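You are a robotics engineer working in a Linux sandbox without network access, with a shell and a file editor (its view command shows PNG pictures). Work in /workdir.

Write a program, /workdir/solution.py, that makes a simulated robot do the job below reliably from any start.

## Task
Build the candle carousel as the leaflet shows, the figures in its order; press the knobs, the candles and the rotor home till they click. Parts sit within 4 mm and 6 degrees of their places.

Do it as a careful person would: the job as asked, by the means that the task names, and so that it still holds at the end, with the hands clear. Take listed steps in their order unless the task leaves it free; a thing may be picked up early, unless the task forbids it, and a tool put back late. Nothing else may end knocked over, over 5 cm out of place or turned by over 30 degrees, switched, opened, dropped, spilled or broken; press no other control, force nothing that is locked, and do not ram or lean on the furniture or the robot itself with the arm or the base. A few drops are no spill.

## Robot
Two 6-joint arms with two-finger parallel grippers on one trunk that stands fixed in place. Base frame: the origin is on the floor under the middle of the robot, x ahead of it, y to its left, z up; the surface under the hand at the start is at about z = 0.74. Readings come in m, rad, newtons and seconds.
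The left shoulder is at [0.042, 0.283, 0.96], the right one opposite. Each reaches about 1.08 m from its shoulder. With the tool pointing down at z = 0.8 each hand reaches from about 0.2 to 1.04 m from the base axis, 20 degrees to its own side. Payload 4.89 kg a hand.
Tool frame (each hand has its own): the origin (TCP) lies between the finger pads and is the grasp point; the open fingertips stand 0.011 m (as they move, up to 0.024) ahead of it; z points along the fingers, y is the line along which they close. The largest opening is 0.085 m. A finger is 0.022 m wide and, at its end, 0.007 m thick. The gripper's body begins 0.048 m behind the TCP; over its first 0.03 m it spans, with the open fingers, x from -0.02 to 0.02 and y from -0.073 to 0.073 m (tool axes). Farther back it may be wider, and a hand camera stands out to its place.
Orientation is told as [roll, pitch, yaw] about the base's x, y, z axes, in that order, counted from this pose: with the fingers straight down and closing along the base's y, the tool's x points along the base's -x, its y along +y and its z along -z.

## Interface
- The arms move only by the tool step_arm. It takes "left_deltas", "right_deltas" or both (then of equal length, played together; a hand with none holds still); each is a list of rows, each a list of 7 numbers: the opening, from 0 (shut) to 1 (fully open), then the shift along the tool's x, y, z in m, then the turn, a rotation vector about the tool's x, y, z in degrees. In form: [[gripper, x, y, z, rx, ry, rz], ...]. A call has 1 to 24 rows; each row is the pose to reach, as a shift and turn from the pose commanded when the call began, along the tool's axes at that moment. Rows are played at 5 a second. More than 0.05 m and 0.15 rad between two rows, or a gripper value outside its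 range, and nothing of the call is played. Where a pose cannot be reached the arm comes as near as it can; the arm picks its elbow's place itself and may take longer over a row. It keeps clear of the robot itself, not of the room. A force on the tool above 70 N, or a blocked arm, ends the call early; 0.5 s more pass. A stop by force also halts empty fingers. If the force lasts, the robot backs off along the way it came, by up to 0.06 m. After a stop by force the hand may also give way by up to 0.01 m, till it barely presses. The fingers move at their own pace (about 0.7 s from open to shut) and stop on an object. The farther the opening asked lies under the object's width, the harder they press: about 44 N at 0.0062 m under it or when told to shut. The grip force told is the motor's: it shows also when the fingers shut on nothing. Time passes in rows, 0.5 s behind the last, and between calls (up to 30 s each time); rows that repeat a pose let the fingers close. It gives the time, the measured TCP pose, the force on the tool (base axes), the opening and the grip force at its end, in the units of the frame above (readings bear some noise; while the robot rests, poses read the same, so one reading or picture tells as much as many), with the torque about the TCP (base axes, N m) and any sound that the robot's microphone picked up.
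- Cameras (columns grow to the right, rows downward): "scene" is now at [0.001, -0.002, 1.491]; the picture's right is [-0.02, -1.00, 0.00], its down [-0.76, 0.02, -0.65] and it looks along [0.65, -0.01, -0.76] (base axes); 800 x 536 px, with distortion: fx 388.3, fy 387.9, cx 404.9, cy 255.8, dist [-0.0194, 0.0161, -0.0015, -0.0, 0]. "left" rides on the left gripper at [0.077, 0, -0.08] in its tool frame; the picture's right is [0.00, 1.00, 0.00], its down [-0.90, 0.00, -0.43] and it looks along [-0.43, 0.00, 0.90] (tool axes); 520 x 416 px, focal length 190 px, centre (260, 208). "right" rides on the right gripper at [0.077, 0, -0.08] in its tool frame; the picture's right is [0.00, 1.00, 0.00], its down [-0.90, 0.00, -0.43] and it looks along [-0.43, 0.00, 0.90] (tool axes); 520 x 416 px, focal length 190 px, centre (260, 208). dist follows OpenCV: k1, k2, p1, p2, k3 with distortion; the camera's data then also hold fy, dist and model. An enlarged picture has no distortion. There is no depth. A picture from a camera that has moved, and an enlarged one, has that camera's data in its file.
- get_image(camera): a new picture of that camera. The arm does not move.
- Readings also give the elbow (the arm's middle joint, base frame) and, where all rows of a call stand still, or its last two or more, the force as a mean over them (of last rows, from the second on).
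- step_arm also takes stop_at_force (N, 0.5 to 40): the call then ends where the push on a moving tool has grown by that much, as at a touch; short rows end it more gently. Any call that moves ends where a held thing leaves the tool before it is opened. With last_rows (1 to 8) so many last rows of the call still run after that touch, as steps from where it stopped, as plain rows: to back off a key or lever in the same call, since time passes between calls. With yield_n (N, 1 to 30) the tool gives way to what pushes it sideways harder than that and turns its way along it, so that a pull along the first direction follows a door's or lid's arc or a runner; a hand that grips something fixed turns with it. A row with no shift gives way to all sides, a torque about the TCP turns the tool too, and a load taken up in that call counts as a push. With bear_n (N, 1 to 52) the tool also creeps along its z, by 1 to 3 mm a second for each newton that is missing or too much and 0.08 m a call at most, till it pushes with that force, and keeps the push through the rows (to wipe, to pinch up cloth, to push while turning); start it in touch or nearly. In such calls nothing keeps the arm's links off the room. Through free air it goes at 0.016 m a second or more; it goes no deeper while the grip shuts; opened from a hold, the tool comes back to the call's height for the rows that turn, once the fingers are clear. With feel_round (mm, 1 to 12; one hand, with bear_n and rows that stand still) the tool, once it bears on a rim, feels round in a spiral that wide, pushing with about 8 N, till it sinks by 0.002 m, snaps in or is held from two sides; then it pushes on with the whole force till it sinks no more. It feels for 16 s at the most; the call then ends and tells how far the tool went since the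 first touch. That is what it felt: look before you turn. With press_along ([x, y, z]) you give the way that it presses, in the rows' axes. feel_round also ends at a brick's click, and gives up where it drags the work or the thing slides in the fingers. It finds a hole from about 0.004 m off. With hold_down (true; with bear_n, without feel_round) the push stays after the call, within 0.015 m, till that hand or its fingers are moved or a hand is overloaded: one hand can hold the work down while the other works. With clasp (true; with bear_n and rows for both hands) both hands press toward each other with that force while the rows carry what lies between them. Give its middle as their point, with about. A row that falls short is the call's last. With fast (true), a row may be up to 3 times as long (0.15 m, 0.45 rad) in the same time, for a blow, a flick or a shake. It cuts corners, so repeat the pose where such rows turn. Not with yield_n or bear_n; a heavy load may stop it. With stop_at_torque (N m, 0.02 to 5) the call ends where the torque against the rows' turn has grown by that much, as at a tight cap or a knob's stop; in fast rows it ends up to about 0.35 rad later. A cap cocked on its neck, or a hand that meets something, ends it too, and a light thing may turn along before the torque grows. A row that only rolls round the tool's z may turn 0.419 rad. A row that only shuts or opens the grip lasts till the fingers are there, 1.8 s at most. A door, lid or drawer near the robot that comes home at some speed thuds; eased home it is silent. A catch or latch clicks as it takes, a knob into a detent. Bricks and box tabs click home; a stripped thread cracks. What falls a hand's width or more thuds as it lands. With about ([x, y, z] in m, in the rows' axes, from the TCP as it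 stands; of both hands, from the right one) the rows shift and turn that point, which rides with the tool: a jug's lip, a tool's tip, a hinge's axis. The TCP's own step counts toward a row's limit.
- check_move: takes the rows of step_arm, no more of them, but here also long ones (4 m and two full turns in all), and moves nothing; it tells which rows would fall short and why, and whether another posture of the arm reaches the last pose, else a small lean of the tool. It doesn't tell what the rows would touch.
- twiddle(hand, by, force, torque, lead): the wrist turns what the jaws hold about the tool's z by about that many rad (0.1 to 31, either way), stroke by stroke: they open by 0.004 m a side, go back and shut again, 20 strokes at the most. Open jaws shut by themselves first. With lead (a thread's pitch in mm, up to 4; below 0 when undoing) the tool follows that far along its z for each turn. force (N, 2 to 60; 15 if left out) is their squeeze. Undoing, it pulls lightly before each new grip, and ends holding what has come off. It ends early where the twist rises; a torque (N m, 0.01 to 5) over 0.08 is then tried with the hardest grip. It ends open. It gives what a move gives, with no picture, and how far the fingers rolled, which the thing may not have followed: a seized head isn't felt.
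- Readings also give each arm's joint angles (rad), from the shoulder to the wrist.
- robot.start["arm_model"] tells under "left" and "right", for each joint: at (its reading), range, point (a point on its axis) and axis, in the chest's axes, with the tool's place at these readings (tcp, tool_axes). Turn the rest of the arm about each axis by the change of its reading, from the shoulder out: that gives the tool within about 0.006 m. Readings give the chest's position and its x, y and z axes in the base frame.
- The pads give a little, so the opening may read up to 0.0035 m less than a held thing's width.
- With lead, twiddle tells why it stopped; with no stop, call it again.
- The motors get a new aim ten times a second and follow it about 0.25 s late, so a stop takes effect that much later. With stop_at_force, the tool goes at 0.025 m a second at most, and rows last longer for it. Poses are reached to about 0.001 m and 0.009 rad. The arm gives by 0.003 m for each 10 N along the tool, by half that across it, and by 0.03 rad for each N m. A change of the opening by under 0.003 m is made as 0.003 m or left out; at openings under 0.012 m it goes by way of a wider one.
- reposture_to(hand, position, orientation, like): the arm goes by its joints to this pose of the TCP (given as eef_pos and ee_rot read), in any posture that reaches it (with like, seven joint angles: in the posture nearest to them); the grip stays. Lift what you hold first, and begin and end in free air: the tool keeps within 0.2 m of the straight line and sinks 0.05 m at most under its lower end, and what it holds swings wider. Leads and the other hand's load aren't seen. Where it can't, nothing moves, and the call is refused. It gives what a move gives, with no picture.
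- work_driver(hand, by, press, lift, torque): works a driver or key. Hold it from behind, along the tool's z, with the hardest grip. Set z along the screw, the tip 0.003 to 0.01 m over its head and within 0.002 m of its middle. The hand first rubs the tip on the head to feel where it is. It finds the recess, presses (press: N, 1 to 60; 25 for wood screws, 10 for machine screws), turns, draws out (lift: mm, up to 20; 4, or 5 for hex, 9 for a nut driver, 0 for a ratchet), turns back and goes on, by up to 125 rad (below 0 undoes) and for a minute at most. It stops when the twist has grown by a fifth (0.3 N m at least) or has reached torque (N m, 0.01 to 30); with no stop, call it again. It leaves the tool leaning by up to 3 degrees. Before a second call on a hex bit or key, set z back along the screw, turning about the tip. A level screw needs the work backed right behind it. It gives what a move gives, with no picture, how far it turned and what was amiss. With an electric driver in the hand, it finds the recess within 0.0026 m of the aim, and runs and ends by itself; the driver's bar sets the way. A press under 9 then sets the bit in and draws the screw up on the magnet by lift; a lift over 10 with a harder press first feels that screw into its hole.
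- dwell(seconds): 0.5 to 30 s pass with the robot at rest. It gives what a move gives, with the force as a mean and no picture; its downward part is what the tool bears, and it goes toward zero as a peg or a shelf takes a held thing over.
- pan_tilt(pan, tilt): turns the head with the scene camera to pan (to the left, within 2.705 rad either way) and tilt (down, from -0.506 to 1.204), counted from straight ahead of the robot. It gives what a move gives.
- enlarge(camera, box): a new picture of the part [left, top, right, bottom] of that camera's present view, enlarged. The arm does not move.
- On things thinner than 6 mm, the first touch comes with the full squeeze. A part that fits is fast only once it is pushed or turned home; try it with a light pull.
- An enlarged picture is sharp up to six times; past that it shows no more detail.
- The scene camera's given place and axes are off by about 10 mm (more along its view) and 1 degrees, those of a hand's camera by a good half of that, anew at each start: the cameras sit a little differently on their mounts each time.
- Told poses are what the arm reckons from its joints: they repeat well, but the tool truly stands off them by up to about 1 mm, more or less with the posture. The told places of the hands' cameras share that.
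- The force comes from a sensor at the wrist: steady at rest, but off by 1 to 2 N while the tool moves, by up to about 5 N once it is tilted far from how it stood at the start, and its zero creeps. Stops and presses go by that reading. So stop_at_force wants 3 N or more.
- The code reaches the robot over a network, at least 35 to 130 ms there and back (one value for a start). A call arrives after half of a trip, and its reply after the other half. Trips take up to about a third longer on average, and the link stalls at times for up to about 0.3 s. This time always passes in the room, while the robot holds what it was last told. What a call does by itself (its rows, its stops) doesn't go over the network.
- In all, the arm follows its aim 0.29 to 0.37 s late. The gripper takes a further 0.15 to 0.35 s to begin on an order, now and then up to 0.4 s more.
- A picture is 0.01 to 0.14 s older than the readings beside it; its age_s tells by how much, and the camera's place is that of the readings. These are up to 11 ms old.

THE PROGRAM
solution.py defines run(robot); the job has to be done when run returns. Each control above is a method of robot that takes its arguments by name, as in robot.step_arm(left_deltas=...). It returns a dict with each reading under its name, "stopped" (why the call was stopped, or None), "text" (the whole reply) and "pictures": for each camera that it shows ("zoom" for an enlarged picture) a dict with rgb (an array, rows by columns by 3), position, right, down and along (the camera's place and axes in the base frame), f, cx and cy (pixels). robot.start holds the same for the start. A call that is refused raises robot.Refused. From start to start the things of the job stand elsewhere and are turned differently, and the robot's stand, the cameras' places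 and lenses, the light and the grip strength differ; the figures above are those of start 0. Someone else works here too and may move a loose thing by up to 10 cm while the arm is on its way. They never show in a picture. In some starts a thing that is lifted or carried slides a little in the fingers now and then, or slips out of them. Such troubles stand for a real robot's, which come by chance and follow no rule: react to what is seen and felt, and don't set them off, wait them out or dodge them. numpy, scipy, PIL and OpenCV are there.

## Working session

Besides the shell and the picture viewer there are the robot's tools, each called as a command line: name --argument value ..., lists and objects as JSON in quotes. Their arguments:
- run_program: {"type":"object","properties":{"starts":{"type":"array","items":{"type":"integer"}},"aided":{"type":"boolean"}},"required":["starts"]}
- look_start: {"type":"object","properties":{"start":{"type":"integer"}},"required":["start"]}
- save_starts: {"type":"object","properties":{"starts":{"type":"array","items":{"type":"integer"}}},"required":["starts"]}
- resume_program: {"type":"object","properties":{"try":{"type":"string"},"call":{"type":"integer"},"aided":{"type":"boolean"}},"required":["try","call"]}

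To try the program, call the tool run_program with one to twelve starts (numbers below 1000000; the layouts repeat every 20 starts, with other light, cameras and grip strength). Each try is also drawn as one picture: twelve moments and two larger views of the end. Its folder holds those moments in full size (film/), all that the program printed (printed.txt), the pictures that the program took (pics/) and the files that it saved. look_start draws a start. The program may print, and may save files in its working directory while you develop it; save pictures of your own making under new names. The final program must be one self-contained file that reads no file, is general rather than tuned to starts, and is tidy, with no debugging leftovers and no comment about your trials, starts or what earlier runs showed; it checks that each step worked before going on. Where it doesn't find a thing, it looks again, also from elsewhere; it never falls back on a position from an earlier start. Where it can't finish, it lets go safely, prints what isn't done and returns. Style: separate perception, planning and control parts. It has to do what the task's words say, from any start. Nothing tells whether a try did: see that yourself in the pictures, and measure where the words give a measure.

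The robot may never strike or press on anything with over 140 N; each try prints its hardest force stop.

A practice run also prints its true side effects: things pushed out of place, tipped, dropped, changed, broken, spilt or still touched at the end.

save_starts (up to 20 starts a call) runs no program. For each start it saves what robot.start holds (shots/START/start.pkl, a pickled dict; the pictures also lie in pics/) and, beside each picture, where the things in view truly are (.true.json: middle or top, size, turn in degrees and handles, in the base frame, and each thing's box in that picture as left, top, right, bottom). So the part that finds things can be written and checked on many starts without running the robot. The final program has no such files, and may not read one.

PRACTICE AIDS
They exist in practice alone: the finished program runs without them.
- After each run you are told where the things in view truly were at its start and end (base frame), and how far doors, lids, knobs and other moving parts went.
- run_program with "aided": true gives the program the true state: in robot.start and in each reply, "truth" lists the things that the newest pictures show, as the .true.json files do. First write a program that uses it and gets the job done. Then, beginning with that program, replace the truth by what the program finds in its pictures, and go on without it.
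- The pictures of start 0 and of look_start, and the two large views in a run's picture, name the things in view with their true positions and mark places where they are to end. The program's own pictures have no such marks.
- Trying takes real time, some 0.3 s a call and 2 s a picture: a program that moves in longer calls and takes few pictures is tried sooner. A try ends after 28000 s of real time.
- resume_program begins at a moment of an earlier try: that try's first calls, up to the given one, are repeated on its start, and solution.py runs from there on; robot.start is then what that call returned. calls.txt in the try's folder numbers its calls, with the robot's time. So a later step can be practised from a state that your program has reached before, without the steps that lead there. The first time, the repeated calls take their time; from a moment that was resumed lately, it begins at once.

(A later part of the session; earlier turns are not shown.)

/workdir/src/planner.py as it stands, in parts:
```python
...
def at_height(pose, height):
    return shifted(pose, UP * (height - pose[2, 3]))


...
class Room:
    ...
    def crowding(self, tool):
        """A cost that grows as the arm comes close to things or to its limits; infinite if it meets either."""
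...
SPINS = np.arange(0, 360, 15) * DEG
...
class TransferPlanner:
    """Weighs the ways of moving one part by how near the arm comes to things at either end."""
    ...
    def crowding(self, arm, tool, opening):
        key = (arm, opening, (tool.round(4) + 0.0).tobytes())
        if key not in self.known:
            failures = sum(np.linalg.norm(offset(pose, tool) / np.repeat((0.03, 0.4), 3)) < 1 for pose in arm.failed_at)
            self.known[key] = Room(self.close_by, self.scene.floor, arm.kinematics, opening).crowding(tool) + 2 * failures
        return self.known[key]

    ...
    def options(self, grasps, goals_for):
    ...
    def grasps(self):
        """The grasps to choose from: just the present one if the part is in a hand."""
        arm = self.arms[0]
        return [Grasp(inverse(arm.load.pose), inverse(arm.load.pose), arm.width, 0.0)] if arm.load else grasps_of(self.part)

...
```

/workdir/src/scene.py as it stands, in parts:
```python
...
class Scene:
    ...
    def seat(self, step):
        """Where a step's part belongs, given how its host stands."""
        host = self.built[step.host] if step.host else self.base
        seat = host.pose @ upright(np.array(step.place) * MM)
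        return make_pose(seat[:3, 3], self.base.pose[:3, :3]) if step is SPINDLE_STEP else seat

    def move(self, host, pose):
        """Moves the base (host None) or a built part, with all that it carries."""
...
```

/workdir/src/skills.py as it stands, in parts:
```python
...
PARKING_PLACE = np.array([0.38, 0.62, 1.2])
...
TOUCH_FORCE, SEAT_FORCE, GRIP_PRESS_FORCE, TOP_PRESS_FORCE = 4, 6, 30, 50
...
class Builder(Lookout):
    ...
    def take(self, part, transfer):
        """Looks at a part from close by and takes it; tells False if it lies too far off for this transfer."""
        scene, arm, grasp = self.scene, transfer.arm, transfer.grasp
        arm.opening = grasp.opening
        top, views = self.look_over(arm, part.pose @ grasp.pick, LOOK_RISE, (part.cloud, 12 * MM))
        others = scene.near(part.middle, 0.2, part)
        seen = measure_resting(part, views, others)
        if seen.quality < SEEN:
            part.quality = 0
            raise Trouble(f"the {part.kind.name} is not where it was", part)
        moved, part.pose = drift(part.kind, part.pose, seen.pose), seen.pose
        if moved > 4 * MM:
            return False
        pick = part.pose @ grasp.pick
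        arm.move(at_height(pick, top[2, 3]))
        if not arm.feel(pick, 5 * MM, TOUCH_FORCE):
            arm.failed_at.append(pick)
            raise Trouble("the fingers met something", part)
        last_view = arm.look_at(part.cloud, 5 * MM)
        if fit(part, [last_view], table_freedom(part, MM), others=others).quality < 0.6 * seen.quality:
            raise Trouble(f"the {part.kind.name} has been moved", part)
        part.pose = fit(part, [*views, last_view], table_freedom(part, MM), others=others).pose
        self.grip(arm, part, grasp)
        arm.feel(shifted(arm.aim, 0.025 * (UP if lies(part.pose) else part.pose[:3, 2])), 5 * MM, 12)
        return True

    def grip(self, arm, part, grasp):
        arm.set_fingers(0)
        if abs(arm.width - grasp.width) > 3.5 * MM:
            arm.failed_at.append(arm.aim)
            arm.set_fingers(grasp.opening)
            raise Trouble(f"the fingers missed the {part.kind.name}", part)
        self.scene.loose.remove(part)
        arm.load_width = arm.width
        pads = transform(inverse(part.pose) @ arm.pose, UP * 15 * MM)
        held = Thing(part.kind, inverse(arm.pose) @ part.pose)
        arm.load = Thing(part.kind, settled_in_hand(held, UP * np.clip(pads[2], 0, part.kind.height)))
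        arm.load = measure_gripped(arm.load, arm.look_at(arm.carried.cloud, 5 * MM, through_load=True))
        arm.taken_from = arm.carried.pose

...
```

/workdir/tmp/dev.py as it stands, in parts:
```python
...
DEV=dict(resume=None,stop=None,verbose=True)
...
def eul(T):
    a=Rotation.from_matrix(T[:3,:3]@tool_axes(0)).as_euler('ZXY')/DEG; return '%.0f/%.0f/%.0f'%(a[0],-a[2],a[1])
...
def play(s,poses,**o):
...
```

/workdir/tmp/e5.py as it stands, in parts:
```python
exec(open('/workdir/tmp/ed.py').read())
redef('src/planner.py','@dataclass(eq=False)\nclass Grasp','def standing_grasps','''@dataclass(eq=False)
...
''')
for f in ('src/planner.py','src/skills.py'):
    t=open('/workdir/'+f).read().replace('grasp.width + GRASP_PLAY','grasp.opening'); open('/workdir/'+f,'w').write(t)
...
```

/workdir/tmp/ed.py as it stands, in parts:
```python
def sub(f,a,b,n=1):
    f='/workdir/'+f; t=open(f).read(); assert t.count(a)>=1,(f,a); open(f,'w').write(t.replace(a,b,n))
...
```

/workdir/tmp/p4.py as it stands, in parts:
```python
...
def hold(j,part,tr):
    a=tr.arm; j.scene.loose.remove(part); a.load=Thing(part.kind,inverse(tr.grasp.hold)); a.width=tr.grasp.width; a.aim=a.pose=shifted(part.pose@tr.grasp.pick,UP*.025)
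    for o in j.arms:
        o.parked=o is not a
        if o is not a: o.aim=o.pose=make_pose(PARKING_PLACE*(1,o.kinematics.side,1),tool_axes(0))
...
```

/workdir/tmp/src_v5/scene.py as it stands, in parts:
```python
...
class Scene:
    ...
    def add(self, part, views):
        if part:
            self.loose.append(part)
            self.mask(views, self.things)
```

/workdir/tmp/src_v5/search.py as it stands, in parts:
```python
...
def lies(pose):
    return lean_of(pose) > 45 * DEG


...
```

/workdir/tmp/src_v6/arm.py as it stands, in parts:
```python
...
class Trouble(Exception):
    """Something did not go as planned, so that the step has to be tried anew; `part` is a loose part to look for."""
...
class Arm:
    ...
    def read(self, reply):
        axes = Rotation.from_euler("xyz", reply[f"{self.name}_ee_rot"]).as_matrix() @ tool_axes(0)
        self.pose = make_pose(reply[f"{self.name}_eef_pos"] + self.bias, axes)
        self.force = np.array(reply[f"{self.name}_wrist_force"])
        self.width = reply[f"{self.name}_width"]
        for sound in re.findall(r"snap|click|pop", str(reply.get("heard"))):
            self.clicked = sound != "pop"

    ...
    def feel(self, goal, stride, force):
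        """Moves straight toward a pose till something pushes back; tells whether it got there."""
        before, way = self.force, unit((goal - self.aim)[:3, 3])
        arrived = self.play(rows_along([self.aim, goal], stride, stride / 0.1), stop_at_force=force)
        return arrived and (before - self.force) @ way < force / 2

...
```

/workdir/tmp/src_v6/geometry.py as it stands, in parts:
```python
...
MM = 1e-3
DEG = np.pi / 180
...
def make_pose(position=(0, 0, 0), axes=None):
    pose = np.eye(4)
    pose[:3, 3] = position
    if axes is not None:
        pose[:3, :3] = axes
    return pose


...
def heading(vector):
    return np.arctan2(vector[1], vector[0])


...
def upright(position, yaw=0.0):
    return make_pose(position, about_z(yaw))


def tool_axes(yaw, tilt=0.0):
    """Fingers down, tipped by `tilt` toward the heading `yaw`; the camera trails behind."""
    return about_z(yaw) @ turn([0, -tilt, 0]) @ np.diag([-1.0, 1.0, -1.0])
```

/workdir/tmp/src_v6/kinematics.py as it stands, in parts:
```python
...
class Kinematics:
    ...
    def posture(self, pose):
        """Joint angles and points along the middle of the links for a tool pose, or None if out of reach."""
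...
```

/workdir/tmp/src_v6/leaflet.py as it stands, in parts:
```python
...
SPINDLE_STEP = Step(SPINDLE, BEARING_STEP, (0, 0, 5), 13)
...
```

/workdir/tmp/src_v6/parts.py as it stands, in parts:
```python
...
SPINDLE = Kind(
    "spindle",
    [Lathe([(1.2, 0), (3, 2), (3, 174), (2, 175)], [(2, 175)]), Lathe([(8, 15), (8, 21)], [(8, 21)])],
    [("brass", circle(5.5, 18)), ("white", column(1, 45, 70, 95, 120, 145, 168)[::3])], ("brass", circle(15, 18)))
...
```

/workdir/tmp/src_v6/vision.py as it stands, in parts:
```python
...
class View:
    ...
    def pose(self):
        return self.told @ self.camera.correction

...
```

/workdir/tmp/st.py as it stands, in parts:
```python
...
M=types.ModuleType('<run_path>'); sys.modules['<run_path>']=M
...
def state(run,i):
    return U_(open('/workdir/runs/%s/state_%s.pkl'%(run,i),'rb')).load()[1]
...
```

View /workdir/runs/028_start30/film.png

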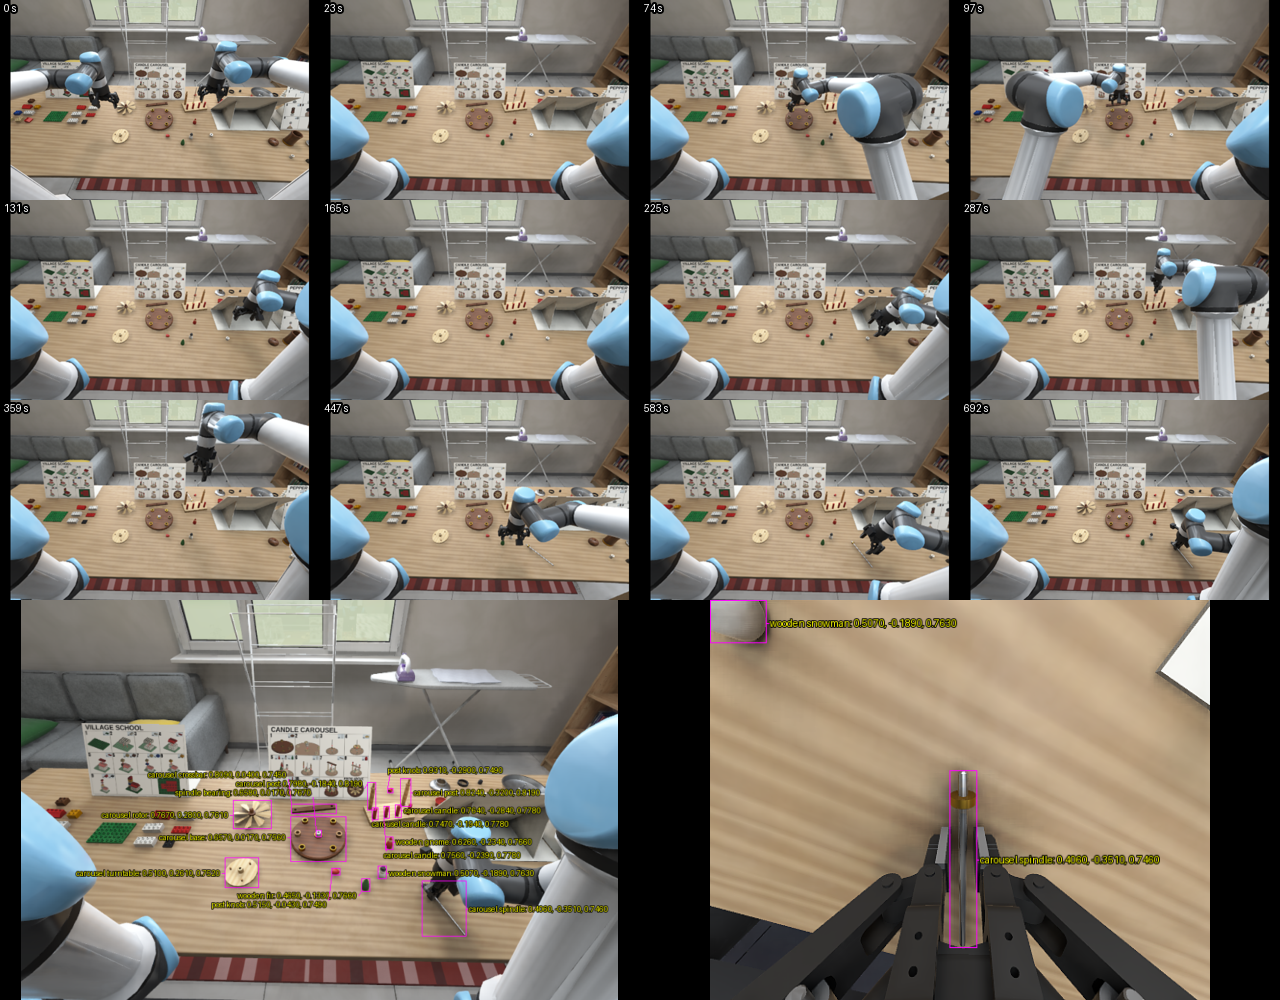

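```bash
cd /workdir; python - <<'E'
exec(open('tmp/ed.py').read())
sub('src/skills.py','''        pick = part.pose @ grasp.pick
        arm.move(at_height(pick, top[2, 3]))
        if not arm.feel(pick, 5 * MM, TOUCH_FORCE):
            arm.failed_at.append(pick)
            raise Trouble("the fingers met something", part)
''','''        self.reach_for(arm, part, part.pose @ grasp.pick, top)
''')
sub('src/skills.py','''    def grip(self, arm, part, grasp):''','''    def reach_for(self, arm, part, pick, top):
        """Brings the open fingers down around a part; if it lies, they may touch what it lies on."""
        arm.move(at_height(pick, top[2, 3]))
        if not arm.feel(pick, 5 * MM, TOUCH_FORCE):
            if not lies(part.pose) or (arm.pose - pick)[2, 3] > 4 * MM:
                arm.failed_at.append(pick)
                raise Trouble("the fingers met something", part)
            arm.play([at_height(pick, arm.pose[2, 3] + 1 * MM)])

    def grip(self, arm, part, grasp):''')
E
sed -n 130,232p src/search.py; ./mk "DEV['keys']=('Trouble','Error','NOT','END','TOP','WANTED','Not done'); DEV['maxrec']=4; DEV['slip']=1; DEV['slip_kinds']=['spindle']; DEV['slip_rows']=(9,15); DEV['only']=[0,1]; DEV['peek']=['spindle']; AWKWARD=8"
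```

```text
    """Of the poses in which a thing looks the same, the one that is turned most like this pose."""
    yaw = heading((inverse(thing.pose) @ pose)[:3, 0])
    return thing.pose @ upright((0, 0, 0), yaw - wrap(yaw, 2 * np.pi / thing.kind.symmetry))


def find_base(cameras, views):
    """Finds the base and uses it to correct the cameras' mounts."""
    for camera in cameras:
        camera.table_tone = table_tone([view for view in views if view.camera is camera])
    for _, rough in candidates(BASE, False, views, TABLE_HEIGHT, limit=3):
        sightings = []
        for camera in cameras:
            own = [view for view in views if view.camera is camera]
            camera.correction = np.eye(4)
            base = Thing(BASE, aligned(BASE, rough, own, 18 * MM, turn_known=False))
            for slack in (12 * MM, 4 * MM):
                base = calibrate(own, base, slack, 0.3 * MM)
            sightings += [(view, base) for view in own if view.shows(view.project(base.middle))]
        for _, seen in sightings:
            seen.pose = nearest_turn(seen, base.pose)
        base = calibrate(views, base, 3 * MM, 0.3 * MM, sightings)
        if base.quality > 0.7:
            return base
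    return None


def recalibrate(views, base):
    """Corrects a camera's mount anew, from close views of the base."""
    sightings = []
    for view in views:
        sweeps = [(row, 4) for row in shifts(*np.eye(3) * 3 * MM)]
        start = Thing(BASE, best_aligned(BASE, pose_grid(base.pose, *sweeps), [view], 3 * MM)[1])
        seen = fit(start, [view], np.diag([0.005] * 3 + [0.02] * 3), slack=3 * MM)
        if seen.quality > 0.7:
            sightings.append((view, seen))
    return calibrate(views, base, 2 * MM, 2 * MM, sightings)


def table_top(views, floor):
    """A grid over the table's plane, and which of its points are on the table."""
    grid = table_grid(WORK_AREA + [(-0.1, -0.25), (0.1, 0.25)], 5 * MM, floor)
    total, count = colour_sums("table", grid, views)
    labels, _ = ndimage.label(ndimage.binary_opening(total > 0.6 * count + 0.1, iterations=2))
    bare = labels == np.bincount(labels[labels > 0]).argmax()
    hull = cv2.convexHull(cv2.findNonZero(bare.astype(np.uint8)))
    return grid, cv2.fillConvexPoly(np.zeros(bare.shape, np.uint8), hull, 1) > 0


def find_stands(views, grid, on_table):
    """The leaflet stands: oblongs of paper on the table, with a sheet that leans one way or the other."""
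    total, count = colour_sums("paper", grid, views)
    paper = ndimage.binary_opening(ndimage.binary_fill_holes((total > 0.6 * count) & on_table), np.ones((9, 9)))
    found, stands = [], []
    for contour in cv2.findContours(paper.astype(np.uint8), cv2.RETR_EXTERNAL, cv2.CHAIN_APPROX_NONE)[0]:
        columns, rows = cv2.approxPolyDP(contour, 2.5, True)[:, 0].T
        corners = grid[rows, columns]
        for start, end in zip(corners, np.roll(corners, 1, axis=0)):
            if np.linalg.norm(end - start) < 0.15:
                continue
            for corner, other, side in itertools.product((start, end), (start, end), (-1, 1)):
                along = unit(other - corner)
                middle = corner + STAND_PLATE.half[1] * along + STAND_PLATE.half[0] * side * np.cross(UP, along)
                pose = upright(middle, heading(along) + np.pi / 2)
                covered = STAND_PLATE.distance(transform(inverse(pose), grid[::3, ::3])) < 1 * MM
                if along.any() and covered.any() and paper[::3, ::3][covered].mean() > 0.6:
                    found += [sharpen(Thing(STAND, pose @ upright((0, 0, 0), half)), views, 15 * MM)
                              for half in (0, np.pi)]
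    for stand in sorted(found, key=lambda stand: -stand.quality):
        if stand.quality > 0.65 and all(np.linalg.norm(stand.middle - other.middle) > 0.4 for other in stands):
            stands.append(stand)
    return stands


def find_part(kind, views, floor, lying, area=WORK_AREA, others=(), tries=3):
    """The likeliest thing of this kind that stands, or lies, on the table; or None."""
    found = []
    for _, rough in candidates(kind, lying, views, floor, area, tries):
        middle = make_pose(transform(rough, kind.middle))
        for yaw in (0, np.pi) if lying else (0,):
            pose = middle @ upright((0, 0, 0), yaw) @ inverse(middle) @ rough
            thing = sharpen(Thing(kind, pose), views, max(6 * MM, kind.radius / 7), others, turn_known=False)
            found.append((likeness(thing, views), thing))
    score, thing = max(found, key=lambda pair: pair[0], default=(0, None))
    return thing if score > 0.25 else None


def likeness(thing, views):
    return thing.quality * colour_scores(thing.kind, thing.pose[None], views)[0]


def find_clutter(views, grid, on_table):
    """Points that fill whatever else stands on the table: no view sees the table's colour through them."""
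    total, count = colour_sums("table", grid + UP * 3 * MM, views)
    covered = ndimage.binary_opening((total < 0.35 * count) & ndimage.binary_erosion(on_table, iterations=3))
    layer, points = grid[::2, ::2][covered[::2, ::2]] + UP * 3 * MM, [np.zeros((0, 3))]
    for _ in range(20):
        points.append(layer)
        layer = layer + UP * 15 * MM
        total, count = colour_sums("table", layer, views)
        layer = layer[total < 0.35 * count]
    return np.vstack([*points, *(each + UP * 12 * MM for each in points)])
2778 lines
```

run_program --starts '[33,31]' --aided true

```text
start 33: the program ran to its end; ended at 650 s after 388 calls; force stops 0; side effects: none; picture: runs/029_start33/film.png
truly, at the start (base frame, m): carousel base middle [0.663, 0.076, 0.756], turned -89.0 degrees; spindle bearing middle [0.502, -0.182, 0.749], turned -169.0 degrees; carousel spindle middle [0.784, -0.142, 0.832], turned 94.0 degrees; carousel turntable middle [0.458, 0.242, 0.752], turned 127.0 degrees; wooden fir middle [0.598, -0.167, 0.766], turned -119.0 degrees; wooden snowman middle [0.774, -0.271, 0.763], turned 129.0 degrees; wooden gnome middle [0.917, -0.257, 0.766], turned 73.0 degrees; carousel post middle [0.78, -0.073, 0.819], turned 94.0 degrees; carousel post middle [0.789, -0.211, 0.819], turned 94.0 degrees; carousel crossbar middle [0.493, -0.014, 0.745], turned 76.0 degrees; post knob middle [0.923, -0.203, 0.749], turned 144.0 degrees; post knob middle [0.596, -0.106, 0.749], turned 115.0 degrees; carousel rotor middle [0.706, 0.35, 0.761], turned 91.0 degrees; carousel candle middle [0.728, -0.077, 0.778], turned 94.0 degrees; carousel candle middle [0.731, -0.123, 0.778], turned 94.0 degrees; carousel candle middle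 [0.734, -0.169, 0.778], turned 94.0 degrees
truly, at the end (base frame, m): carousel base middle [0.663, 0.076, 0.756], turned -89.0 degrees; spindle bearing middle [0.663, 0.077, 0.767], turned -168.0 degrees; carousel spindle middle [0.664, 0.076, 0.85], turned 127.0 degrees; carousel turntable middle [0.458, 0.242, 0.752], turned 127.0 degrees; wooden fir middle [0.598, -0.167, 0.766], turned -119.0 degrees; wooden snowman middle [0.774, -0.271, 0.763], turned 129.0 degrees; wooden gnome middle [0.917, -0.257, 0.766], turned 73.0 degrees; carousel post middle [0.78, -0.073, 0.819], turned 94.0 degrees; carousel post middle [0.789, -0.211, 0.819], turned 94.0 degrees; carousel crossbar middle [0.493, -0.014, 0.745], turned 76.0 degrees; post knob middle [0.923, -0.203, 0.749], turned 144.0 degrees; post knob middle [0.596, -0.106, 0.749], turned 115.0 degrees; carousel rotor middle [0.706, 0.35, 0.761], turned 91.0 degrees; carousel candle middle [0.728, -0.077, 0.778], turned 94.0 degrees; carousel candle middle [0.731, -0.123, 0.778], turned 94.0 degrees; carousel candle middle [0.734, -0.169, 0.778], turned 94.0 degrees
Trouble: the spindle slipped out of the fingers.
Trouble: the spindle slipped out of the fingers.
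Trouble: the fingers missed the spindle.
END t=650 open []

real 606 s, cpu 72, calls 388, pics 168

start 31: the program ran to its end; ended at 363 s after 218 calls; force stops 0; side effects: none; picture: runs/029_start31/film.png
truly, at the start (base frame, m): carousel base middle [0.593, -0.048, 0.756], turned 171.0 degrees; spindle bearing middle [0.431, -0.224, 0.749], turned 107.0 degrees; carousel spindle middle [0.729, -0.359, 0.832], turned 92.0 degrees; carousel turntable middle [0.61, 0.231, 0.752], turned -180.0 degrees; wooden fir middle [0.876, -0.338, 0.766], turned -90.0 degrees; wooden snowman middle [0.762, -0.051, 0.763], turned -74.0 degrees; wooden gnome middle [0.586, -0.309, 0.766], turned 139.0 degrees; carousel post middle [0.727, -0.291, 0.819], turned 92.0 degrees; carousel post middle [0.731, -0.428, 0.819], turned 92.0 degrees; carousel crossbar middle [0.83, -0.098, 0.745], turned 89.0 degrees; post knob middle [0.612, -0.254, 0.749], turned -14.0 degrees; post knob middle [0.479, -0.409, 0.749], turned -7.0 degrees; carousel rotor middle [0.76, 0.202, 0.761], turned -179.0 degrees; carousel candle middle [0.675, -0.292, 0.778], turned 92.0 degrees; carousel candle middle [0.676, -0.338, 0.778], turned 92.0 degrees; carousel candle middle [0.678, -0.384, 0.778], turned 92.0 degrees
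truly, at the end (base frame, m): carousel base middle [0.593, -0.048, 0.756], turned 171.0 degrees; spindle bearing middle [0.594, -0.048, 0.767], turned 119.0 degrees; carousel spindle middle [0.594, -0.048, 0.85], turned 133.0 degrees; carousel turntable middle [0.61, 0.231, 0.752], turned -180.0 degrees; wooden fir middle [0.876, -0.338, 0.766], turned -90.0 degrees; wooden snowman middle [0.762, -0.051, 0.763], turned -74.0 degrees; wooden gnome middle [0.586, -0.309, 0.766], turned 139.0 degrees; carousel post middle [0.727, -0.291, 0.819], turned 92.0 degrees; carousel post middle [0.731, -0.428, 0.819], turned 92.0 degrees; carousel crossbar middle [0.83, -0.098, 0.745], turned 89.0 degrees; post knob middle [0.612, -0.254, 0.749], turned -14.0 degrees; post knob middle [0.479, -0.409, 0.749], turned -7.0 degrees; carousel rotor middle [0.76, 0.202, 0.761], turned -179.0 degrees; carousel candle middle [0.675, -0.292, 0.778], turned 92.0 degrees; carousel candle middle [0.676, -0.338, 0.778], turned 92.0 degrees; carousel candle middle [0.678, -0.384, 0.778], turned 92.0 degrees
Trouble: the spindle slipped out of the fingers.
END t=363 open []

real 353 s, cpu 48, calls 218, pics 94
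```

```bash
cd /workdir; for r in 33 31; do echo == $r; awk '/FORCED/{f=1} f' runs/029_start$r/full.txt | grep -v "measure_freely\|sharpen\|take " | sed "s/'size'[^]]*\], //g; s/, 'box'[^]]*\]//g" | cut -c1-330 | tail -42; ls runs/029_start$r/*.jpg; done
```

```text
== 33
[174]   fit#34 measure_resting spindle q0.86 [ 0.1 -0.1 -0.4  0.2  0.2 -0. ]
[179]   fit#37 measure_gripped spindle q0.80 [ 0.5 -0.5  0.3 -0.1 -0.1 -0.1]
[182]   fit#38 refined spindle q0.78 [ 0.1 -0.   0.1 -0.1 -0.3 -0.1]
[182]   fit#39 refined spindle q0.80 [ 1.2 -0.6 -0.7 -0.9 -1.6  0.1]
[185]   play 7 4 False F [0.2 0.  1. ] w15.7 err [-0.4 -0.3  0. ] part [-399.5  190.6   10.9]
[194]   CONFIRM spindle 2 [ 400. -280.  746.] lean 92 q1.00 -> [([398.0, -280.0, 744.0], 93, 0.69)]
[194]  plan spindle right pick 150/-13/8 place 66/80/0 cost 3.6 
[198]   fit#43 measure_resting spindle q0.64 [ 0.1 -0.  -0.5  0.4  0.7  0. ]
[204]   fit#46 measure_gripped spindle q0.86 [-0.2 -0.4 -0.2  0.   0.1 -0.2]
[205]   ! stopped in row 5 (right hand): the held thing left the tool; the commanded pose is now the measured one
Trouble: the spindle slipped out of the fingers.
[225]   fit#48 measure_seated bearing q0.93 [-0.  -0.1  0.   0.  -0.  -0. ]
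[266]   CONFIRM spindle 2 [ 396. -283.  746.] lean 93 q0.77 -> [([397.0, -282.0, 746.0], 92, 0.76)]
[266]  recovered; loose:  []
[266] STEP 1 spindle 
[266]  plan spindle right pick 152/-12/15 place 3/80/0 cost 3.5 
[270]   fit#58 measure_resting spindle q0.85 [ 0.1 -0.2 -0.7  0.3  0.5 -0.1]
Trouble: the fingers missed the spindle.
[293]   fit#62 measure_seated bearing q0.95 [-0.   0.1  0.   0.  -0.  -0. ]
[328]  recovered; loose:  []
[328] STEP 1 spindle 
[328]  plan spindle right pick 152/-22/8 place 71/70/0 cost 3.8 
[333]   fit#64 measure_resting spindle q0.62 [ 0.  -0.1 -0.7  0.3  0.5  0.1]
[333]  plan spindle right pick 150/-21/8 place 71/70/0 cost 3.4 
[337]   fit#66 measure_resting spindle q0.79 [-0.2  0.1  1.   0.  -0.1 -0.6]
[337]  plan spindle right pick 153/-21/8 place 71/70/0 cost 3.7 
[341]   fit#68 measure_resting spindle q0.84 [ 0.   0.5  1.2 -0.2 -0.5  0.1]
[346]   fit#71 measure_gripped spindle q0.82 [-0.2 -0.2 -0.3  0.   0.1 -0. ]
[354]   fit#73 measure_seated bearing q0.96 [-0.1 -0.   0.1 -0.  -0.  -0. ]
[356]   fit#74 refined spindle q0.87 [-0.2 -0.2 -0.  -0.1  0.2 -0. ]
[356]   fit#75 refined spindle q0.91 [ 1.3  3.5 -0.8  2.1 -0.8 -0. ]
[360]   PEEK hover model mid [664.5  78.5 867.3] foot [664.4  78.2 779.8] [{'name': 'spindle bearing', 'centre': [0.663, 0.077, 0.767], 'yaw': -168.0, 'tilt': 0, 'foot_top_z': [0.758, 0.776]}, {'name': 'carousel spindle', 'centre': [0.664, 0.077, 0.866], 'yaw': 127.0, 'tilt': 0, 'foot_top_z': [0.779, 0.954]}]
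[364]   sink True F [ 1.1 -3.7  0. ] part [ 1.2 -0.6 32.9]
[365]   PEEK sunk model mid [664.5  78.4 861.1] foot [664.4  78.1 773.6] [{'name': 'spindle bearing', 'centre': [0.663, 0.077, 0.767], 'yaw': -168.0, 'tilt': 1, 'foot_top_z': [0.758, 0.776]}, {'name': 'carousel spindle', 'centre': [0.664, 0.078, 0.86], 'yaw': 127.0, 'tilt': 0, 'foot_top_z': [0.773, 0.948]}]
[366]   play 3 6 True F [ 1.5 -3.7  0. ] w6.1 err [0.2 0.4 0.4] part [ 0.4 -0.6 26.3]
[367]   play 7 6 False F [ 1.4 -3.6  1.7] w6.1 err [ 0.2 -0.3 -0. ] part [ 0.2 -0.8 23. ]
[376]   fit#76 measure_seated spindle q0.75 [-0.2  0.2 -1.3  0.1  0.2 -0. ]
[376]   home spindle [  0.1   0.1  -1.7   0.3  -0.  -89.9]
[376]  built spindle [0.1 0.1 0. ] lean 0.3
[386]   fit#78 measure_seated spindle q0.94 [ 0.1 -0.2  0.  -0.1 -0.2 -0. ]
The carousel is built.
END t=650 open []
runs/029_start33/peek_360.jpg
runs/029_start33/peek_365.jpg
== 31
[108]   FORCED SLIP spindle [ 683. -216.  964.]
Trouble: the spindle slipped out of the fingers.
[125]   fit#18 measure_seated bearing q0.74 [ 0.1 -0.1  0.   0.   0.   0. ]
[167]   CONFIRM spindle 3 [ 693. -164.  754.] lean 85 q0.66 -> [([692.0, -163.0, 754.0], 85, 0.75)]
[167]  recovered; loose:  []
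[167] STEP 1 spindle 
[167]  plan spindle right pick 97/-15/15 place 124/70/0 cost 1.0 
[171]   fit#32 measure_resting spindle q0.77 [-0.1 -0.  -0.4  0.7  0.1 -0. ]
[176]   fit#35 measure_gripped spindle q0.70 [-0.5 -0.5  0.2 -0.1  0.1 -0.1]
[185]   fit#36 refined spindle q0.81 [ 0.1  0.3 -0.1  0.2  0.  -0. ]
[185]   fit#37 refined spindle q0.83 [-1.   1.8 -1.1  1.1  0.6 -0. ]
[189]   PEEK hover model mid [592.5 -48.6 866.8] foot [592.3 -48.3 779.3] [{'name': 'spindle bearing', 'centre': [0.593, -0.047, 0.767], 'yaw': 119.0, 'tilt': 0, 'foot_top_z': [0.758, 0.776]}, {'name': 'carousel spindle', 'centre': [0.593, -0.048, 0.867], 'yaw': 133.0, 'tilt': 1, 'foot_top_z': [0.78, 0.955]}]
[193]   sink True F [ 0.7 -1.8 -1.7] part [-0.4 -0.1 33.5]
[194]   PEEK sunk model mid [592.5 -48.7 861.4] foot [592.3 -48.4 773.9] [{'name': 'spindle bearing', 'centre': [0.593, -0.048, 0.767], 'yaw': 119.0, 'tilt': 0, 'foot_top_z': [0.758, 0.776]}, {'name': 'carousel spindle', 'centre': [0.593, -0.048, 0.862], 'yaw': 133.0, 'tilt': 1, 'foot_top_z': [0.774, 0.949]}]
[195]   play 3 6 True F [ 0.4 -1.9 -1.6] w6.1 err [-0.1  0.3  0.2] part [-0.3  1.1 26.2]
[196]   play 7 6 False F [ 0.6 -1.4  0.5] w6.1 err [ 0.2 -0.  -0. ] part [ 0.1  0.9 22.2]
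[205]   fit#38 measure_seated spindle q0.92 [ 0.1  0.  -0.4  0.2  0.2 -0. ]
[205]   home spindle [  0.1   0.4  -1.7   0.3   0.4 -15.2]
[205]  built spindle [0.1 0.4 0. ] lean 0.5
[216]   fit#40 measure_seated spindle q0.89 [ 0.4 -0.5 -0.  -0.1 -0.2 -0. ]
The carousel is built.
END t=363 open []
runs/029_start31/peek_189.jpg
runs/029_start31/peek_194.jpg
```

```bash
cd /workdir; cat tmp/st.py; cat tmp/gen.py; cat tmp/a13.py; cat src/kinematics.py
```

```text
# offline: exec the dev build and load a state pickle
import os,sys; os.environ['OMP_NUM_THREADS']='1'
import types
M=types.ModuleType('<run_path>'); sys.modules['<run_path>']=M
exec(compile(open('/workdir/solution.py').read(),'solution.py','exec'),M.__dict__)
globals().update({k:v for k,v in M.__dict__.items() if not k.startswith('__')})
class _PX: n=0; last=None
PX[0]=_PX()
def state(run,i):
    return U_(open('/workdir/runs/%s/state_%s.pkl'%(run,i),'rb')).load()[1]
def getlog(s): return pickle.load(open('/workdir/runs/%s/log.pkl'%s,'rb'))
def pose_at(L,n,name):
    r=[e for e in L['log'] if e[0]<=n and e[1]!='enlarge'][-1][3]
    return make_pose(r[name+'_eef_pos'],Rotation.from_euler('xyz',r[name+'_ee_rot']).as_matrix()@tool_axes(0))
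exec(open('tmp/dr.py').read())
import time,copy
M.DEV['verbose']=False
RUNS='022_start26,023_start22,023_start24,026_start27,026_start28,026_start25,025_start29,021_start9'.split(',')
def case(seed,kinds=None):
    rng=np.random.default_rng(seed)
    while True:
        run=rng.choice(RUNS); i=int(rng.choice([0,1,3,4,5,6,7,9,11,12,13,14])); step=LEAFLET[i]
        if kinds and step.kind.name not in kinds or not os.path.exists('runs/%s/state_%d.pkl'%(run,i)): continue
        job=state(run,i); s=job.scene; s.lost=[]; s.headroom=0; K=step.kind
        old=next((p for p in s.loose if p.kind is K),None)
        if old: break
    for a in job.arms:
        a.kinematics.shoulder=-a.kinematics.side*.138; a.load=None; a.aim=make_pose(PARKING_PLACE*(1,a.kinematics.side,1),tool_axes(0)); a.parked=True; a.failed_at=[]
    s.loose.remove(old); tree=s.obstacles()
    for _ in range(500):
        pl=np.r_[(old.middle+rng.uniform(0,.8)*(s.base.middle-old.middle))[:2]+rng.normal(0,.04,2),s.floor]
        t=Thing(K,upright(pl,rng.uniform(0,6.3))@lying_pose(K)@upright((0,0,0),rng.uniform(0,6.3)))
        inb=np.linalg.norm((t.cloud-s.base.pose[:3,3])[:,:2],axis=1).min()<.1 or RACK.hull.distance(transform(inverse(s.rack.pose),t.cloud)).min()<0
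        if tree.query(t.cloud)[0].min()>2*MM and not inb: break
    way=unit(np.cross(t.pose[:3,2],UP))*rng.choice([-1,1])
    for _ in range(int(rng.uniform(0,80)) if K in (BEARING,CANDLE,POST,KNOB) else 0):
        if tree.query(t.cloud)[0].min()<2*MM: break
        t.pose=shifted(t.pose,way*MM)
    s.loose.insert(0,t)
    return run,job,step,t,tree.query(t.cloud)[0].min()
def feasible(job,t,G,play=GRASP_PLAY):
    pl=TransferPlanner(job.arms,job.scene,t)
    return min([pl.crowding(a,t.pose@g.pick,g.width+play) for a in job.arms for g in G]+[np.inf])
exec(open('tmp/gen.py').read())
plan=[c.cell_contents for c in Builder.plan.__closure__ if getattr(c.cell_contents,'__name__','')=='plan'][0]
for seed in eval(sys.argv[1]):
    run,job,step,t,gap=case(seed,sys.argv[2].split(',') if len(sys.argv)>2 else None); s=job.scene; K=t.kind; res=''; st=0; t0=time.time()
    for hop in range(4):
        may=st<1+(lies(t.pose) and not stays_lying(t))
        try: tr,seat=plan(job,t,step,AWKWARD if may else np.inf)
        except Trouble: res+=' NO WAY'; break
        res+=' %s %s %s->%s %.1f%s;'%('seat' if seat else 'lay' if lies(tr.goal) else 'stand',tr.arm.name[0],eul(t.pose@tr.grasp.pick),eul(tr.goal@tr.grasp.hold),tr.cost,' SKEW' if tr.grasp.slant>1e-4 else '')
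        if seat: break
        t=Thing(K,tr.goal); s.loose[0]=t; st+=1
    else: res+=' ENDLESS'
    print(seed,run[9:],K.name,'gap %.0f'%(gap*1000),res,'%.0fs'%(time.time()-t0),flush=True)
from scene import *
# ======================================================================================
# Planning, part 1: the arm's postures.
# ======================================================================================

# Beyond these joint angles, or with its wrist nearer to the trunk, an arm may meet the robot itself.
SELF_CLEAR_LIMITS = (0.87, np.inf, 2.65, 4.1, np.inf, np.inf)
TRUNK_ROOM = 0.2


class Kinematics:
    """Elbow-up postures of one arm, measured from the model that the robot tells."""

    def __init__(self, model, chest):
        points, axes = np.array(model["point"]) + chest, np.array(model["axis"])
        self.root, self.side = points[0], np.sign(points[0, 1])
        self.upper_arm, self.forearm = (np.linalg.norm(np.cross(points[b] - points[a], axes[1]))
                                        for a, b in ((1, 3), (3, 4)))
        self.offset, self.shoulder = ((points[joint] - points[0]) @ axes[1] for joint in (6, 1))
        self.wrist = abs((points[6] - points[5]) @ axes[5])
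        self.tool = abs((model["tcp"] + chest - points[5]) @ axes[6])
        self.limits = np.delete(np.array(model["range"]), 2, axis=0) + (0.12, -0.12)
        self.limits[:, 1] = np.minimum(self.limits[:, 1], SELF_CLEAR_LIMITS)

    def posture(self, pose):
        """Joint angles and points along the middle of the links for a tool pose, or None if out of reach."""
        along = pose[:3, 2]
        centre = pose[:3, 3] - self.tool * along
        span = np.linalg.norm((centre - self.root)[:2])
        if span < 2 * abs(self.offset) or np.hypot(*centre[:2]) < TRUNK_ROOM:
            return None
        azimuth = heading(centre - self.root) - np.arcsin(self.offset / span)
        ahead, across = about_z(azimuth).T[:2]
        if abs(along @ across) > 0.82:
            return None
        swivel = unit(np.cross(along, across))
        wrist = centre - self.wrist * swivel - self.offset * across
        out, rise = (wrist - self.root) @ ahead, (wrist - self.root)[2]
        cosine = (out ** 2 + rise ** 2 - self.upper_arm ** 2 - self.forearm ** 2) / (2 * self.upper_arm * self.forearm)
        if abs(cosine) > 0.97:
            return None
        bend = np.arccos(cosine)
        lift = np.arctan2(out, rise) - np.arctan2(self.forearm * np.sin(bend), self.upper_arm + self.forearm * cosine)
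        joints = np.array([-self.side * azimuth, lift, bend, lift + bend + np.arctan2(swivel[2], swivel @ ahead),
                           np.arccos(-self.side * along @ across),
                           -self.side * np.arctan2(swivel @ pose[:3, 1], -swivel @ pose[:3, 0])])
        if np.any(joints < self.limits[:, 0]) or np.any(joints > self.limits[:, 1]):
            return None
        elbow = self.root + self.upper_arm * (np.sin(lift) * ahead + np.cos(lift) * UP)
        inward = np.sign(self.offset) * across
        knee = centre - self.wrist * swivel
        beside = self.shoulder * across - 0.015 * UP
        links = [(self.root + beside, elbow + beside, 14), (elbow, wrist, 14), (wrist - 0.03 * inward, knee, 7),
                 (knee - 0.035 * swivel, centre, 6), (centre - 0.035 * along, centre + 0.06 * along, 4)]
        return joints, np.vstack([np.linspace(*link) for link in links])

    def leeway(self, joints):
        """How far a posture is from the nearest limit."""
        return min((joints - self.limits[:, 0]).min(), (self.limits[:, 1] - joints).min(), joints[2] - 0.25)
```

```bash
cd /workdir; cat > tmp/b1.py <<'E'
exec(open('tmp/st.py').read())
M.DEV['verbose']=False
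job=state('029_start33','r3'); s=job.scene
for a in job.arms: a.failed_at=[]; a.aim=make_pose(PARKING_PLACE*(1,a.kinematics.side,1),tool_axes(0)); a.parked=True
t=[p for p in s.loose if p.kind is SPINDLE][0]; print(t.middle, heading(t.pose[:3,2])/DEG, s.base.middle)
pl=TransferPlanner(job.arms,s,t); seat=s.seat(SPINDLE_STEP); goals=[seat@upright((0,0,0),y) for y in SPINS]
import time; t0=time.time()
O=sorted(pl.options(pl.grasps(),lambda g:goals),key=lambda o:o.cost); print(time.time()-t0,len(O))
seen=set()
for o in O:
    if o.grasp in seen: continue
    seen.add(o.grasp); p=t.pose@o.grasp.pick; q=o.goal@o.grasp.hold
    print(o.arm.name,eul(p),eul(q),'z%.0f'%(o.grasp.hold[2,3]*1000),'%.1f = g %.1f pick %.1f place %.1f'%(o.cost,o.grasp.cost,pl.crowding(o.arm,p,o.grasp.opening),pl.crowding(o.arm,q,.013)), o.arm.kinematics.posture(p)[0].round(2).tolist())
    if len(seen)>10: break
for g in pl.grasps()[:50:5]:
    p=t.pose@g.pick; print(eul(p),[a.kinematics.posture(p) is not None for a in job.arms],[round(pl.crowding(a,p,g.opening),1) for a in job.arms],round(g.cost,2))
E
python tmp/b1.py
```

```text
[ 0.4 -0.3  0.7] 152.6442254288578 [0.7 0.1 0.8]
0.40900731086730957 304
right 152/-12/15 3/80/0 z146 3.5 = g 2.4 pick 0.3 place 0.2 [0.37, 0.25, 2.53, 2.71, 1.9, -2.3]
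right 152/-12/8 -4/80/0 z145 3.9 = g 1.4 pick 1.4 place 0.4 [0.3, 0.23, 2.61, 2.89, 1.81, -2.38]
right 152/-22/15 63/70/0 z150 3.9 = g 2.6 pick 0.7 place 0.0 [0.47, 0.3, 2.58, 2.9, 2.03, -2.24]
right 152/-22/8 71/70/0 z90 3.9 = g 2.1 pick 1.2 place 0.0 [0.26, 0.35, 2.6, 3.15, 1.93, -2.46]
right 152/-22/15 63/70/0 z120 3.9 = g 2.9 pick 0.5 place 0.0 [0.4, 0.33, 2.56, 2.94, 2.03, -2.32]
right 152/-22/15 63/70/0 z90 4.0 = g 3.1 pick 0.3 place 0.0 [0.33, 0.35, 2.53, 2.97, 2.02, -2.4]
right -28/22/-8 -109/-70/-0 z90 4.3 = g 2.5 pick 1.2 place 0.0 [0.26, 0.35, 2.6, 3.15, 1.93, 0.68]
right -28/22/-15 -117/-70/-0 z150 4.4 = g 3.0 pick 0.7 place 0.1 [0.47, 0.3, 2.58, 2.9, 2.03, 0.9]
right -28/22/-15 -117/-70/-0 z120 4.5 = g 3.3 pick 0.5 place 0.1 [0.4, 0.33, 2.56, 2.94, 2.03, 0.82]
right -28/22/-15 -117/-70/-0 z90 4.5 = g 3.5 pick 0.3 place 0.2 [0.33, 0.35, 2.53, 2.97, 2.02, 0.75]
right 152/-32/8 71/60/0 z63 4.6 = g 2.6 pick 1.4 place 0.0 [0.28, 0.5, 2.61, 3.45, 2.04, -2.5]
153/-2/-0 [True, False] [np.float64(2.6), inf] 0.16
-27/2/0 [True, False] [np.float64(2.6), inf] 0.56
153/-12/0 [False, False] [inf, inf] 0.28
-27/12/0 [False, False] [inf, inf] 0.68
153/-22/0 [False, False] [inf, inf] 0.39
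-27/22/0 [False, False] [inf, inf] 0.79
153/-32/0 [False, False] [inf, inf] 0.5
-27/32/0 [False, False] [inf, inf] 0.9
153/-47/0 [False, False] [inf, inf] 0.63
-27/47/0 [False, False] [inf, inf] 1.03
```

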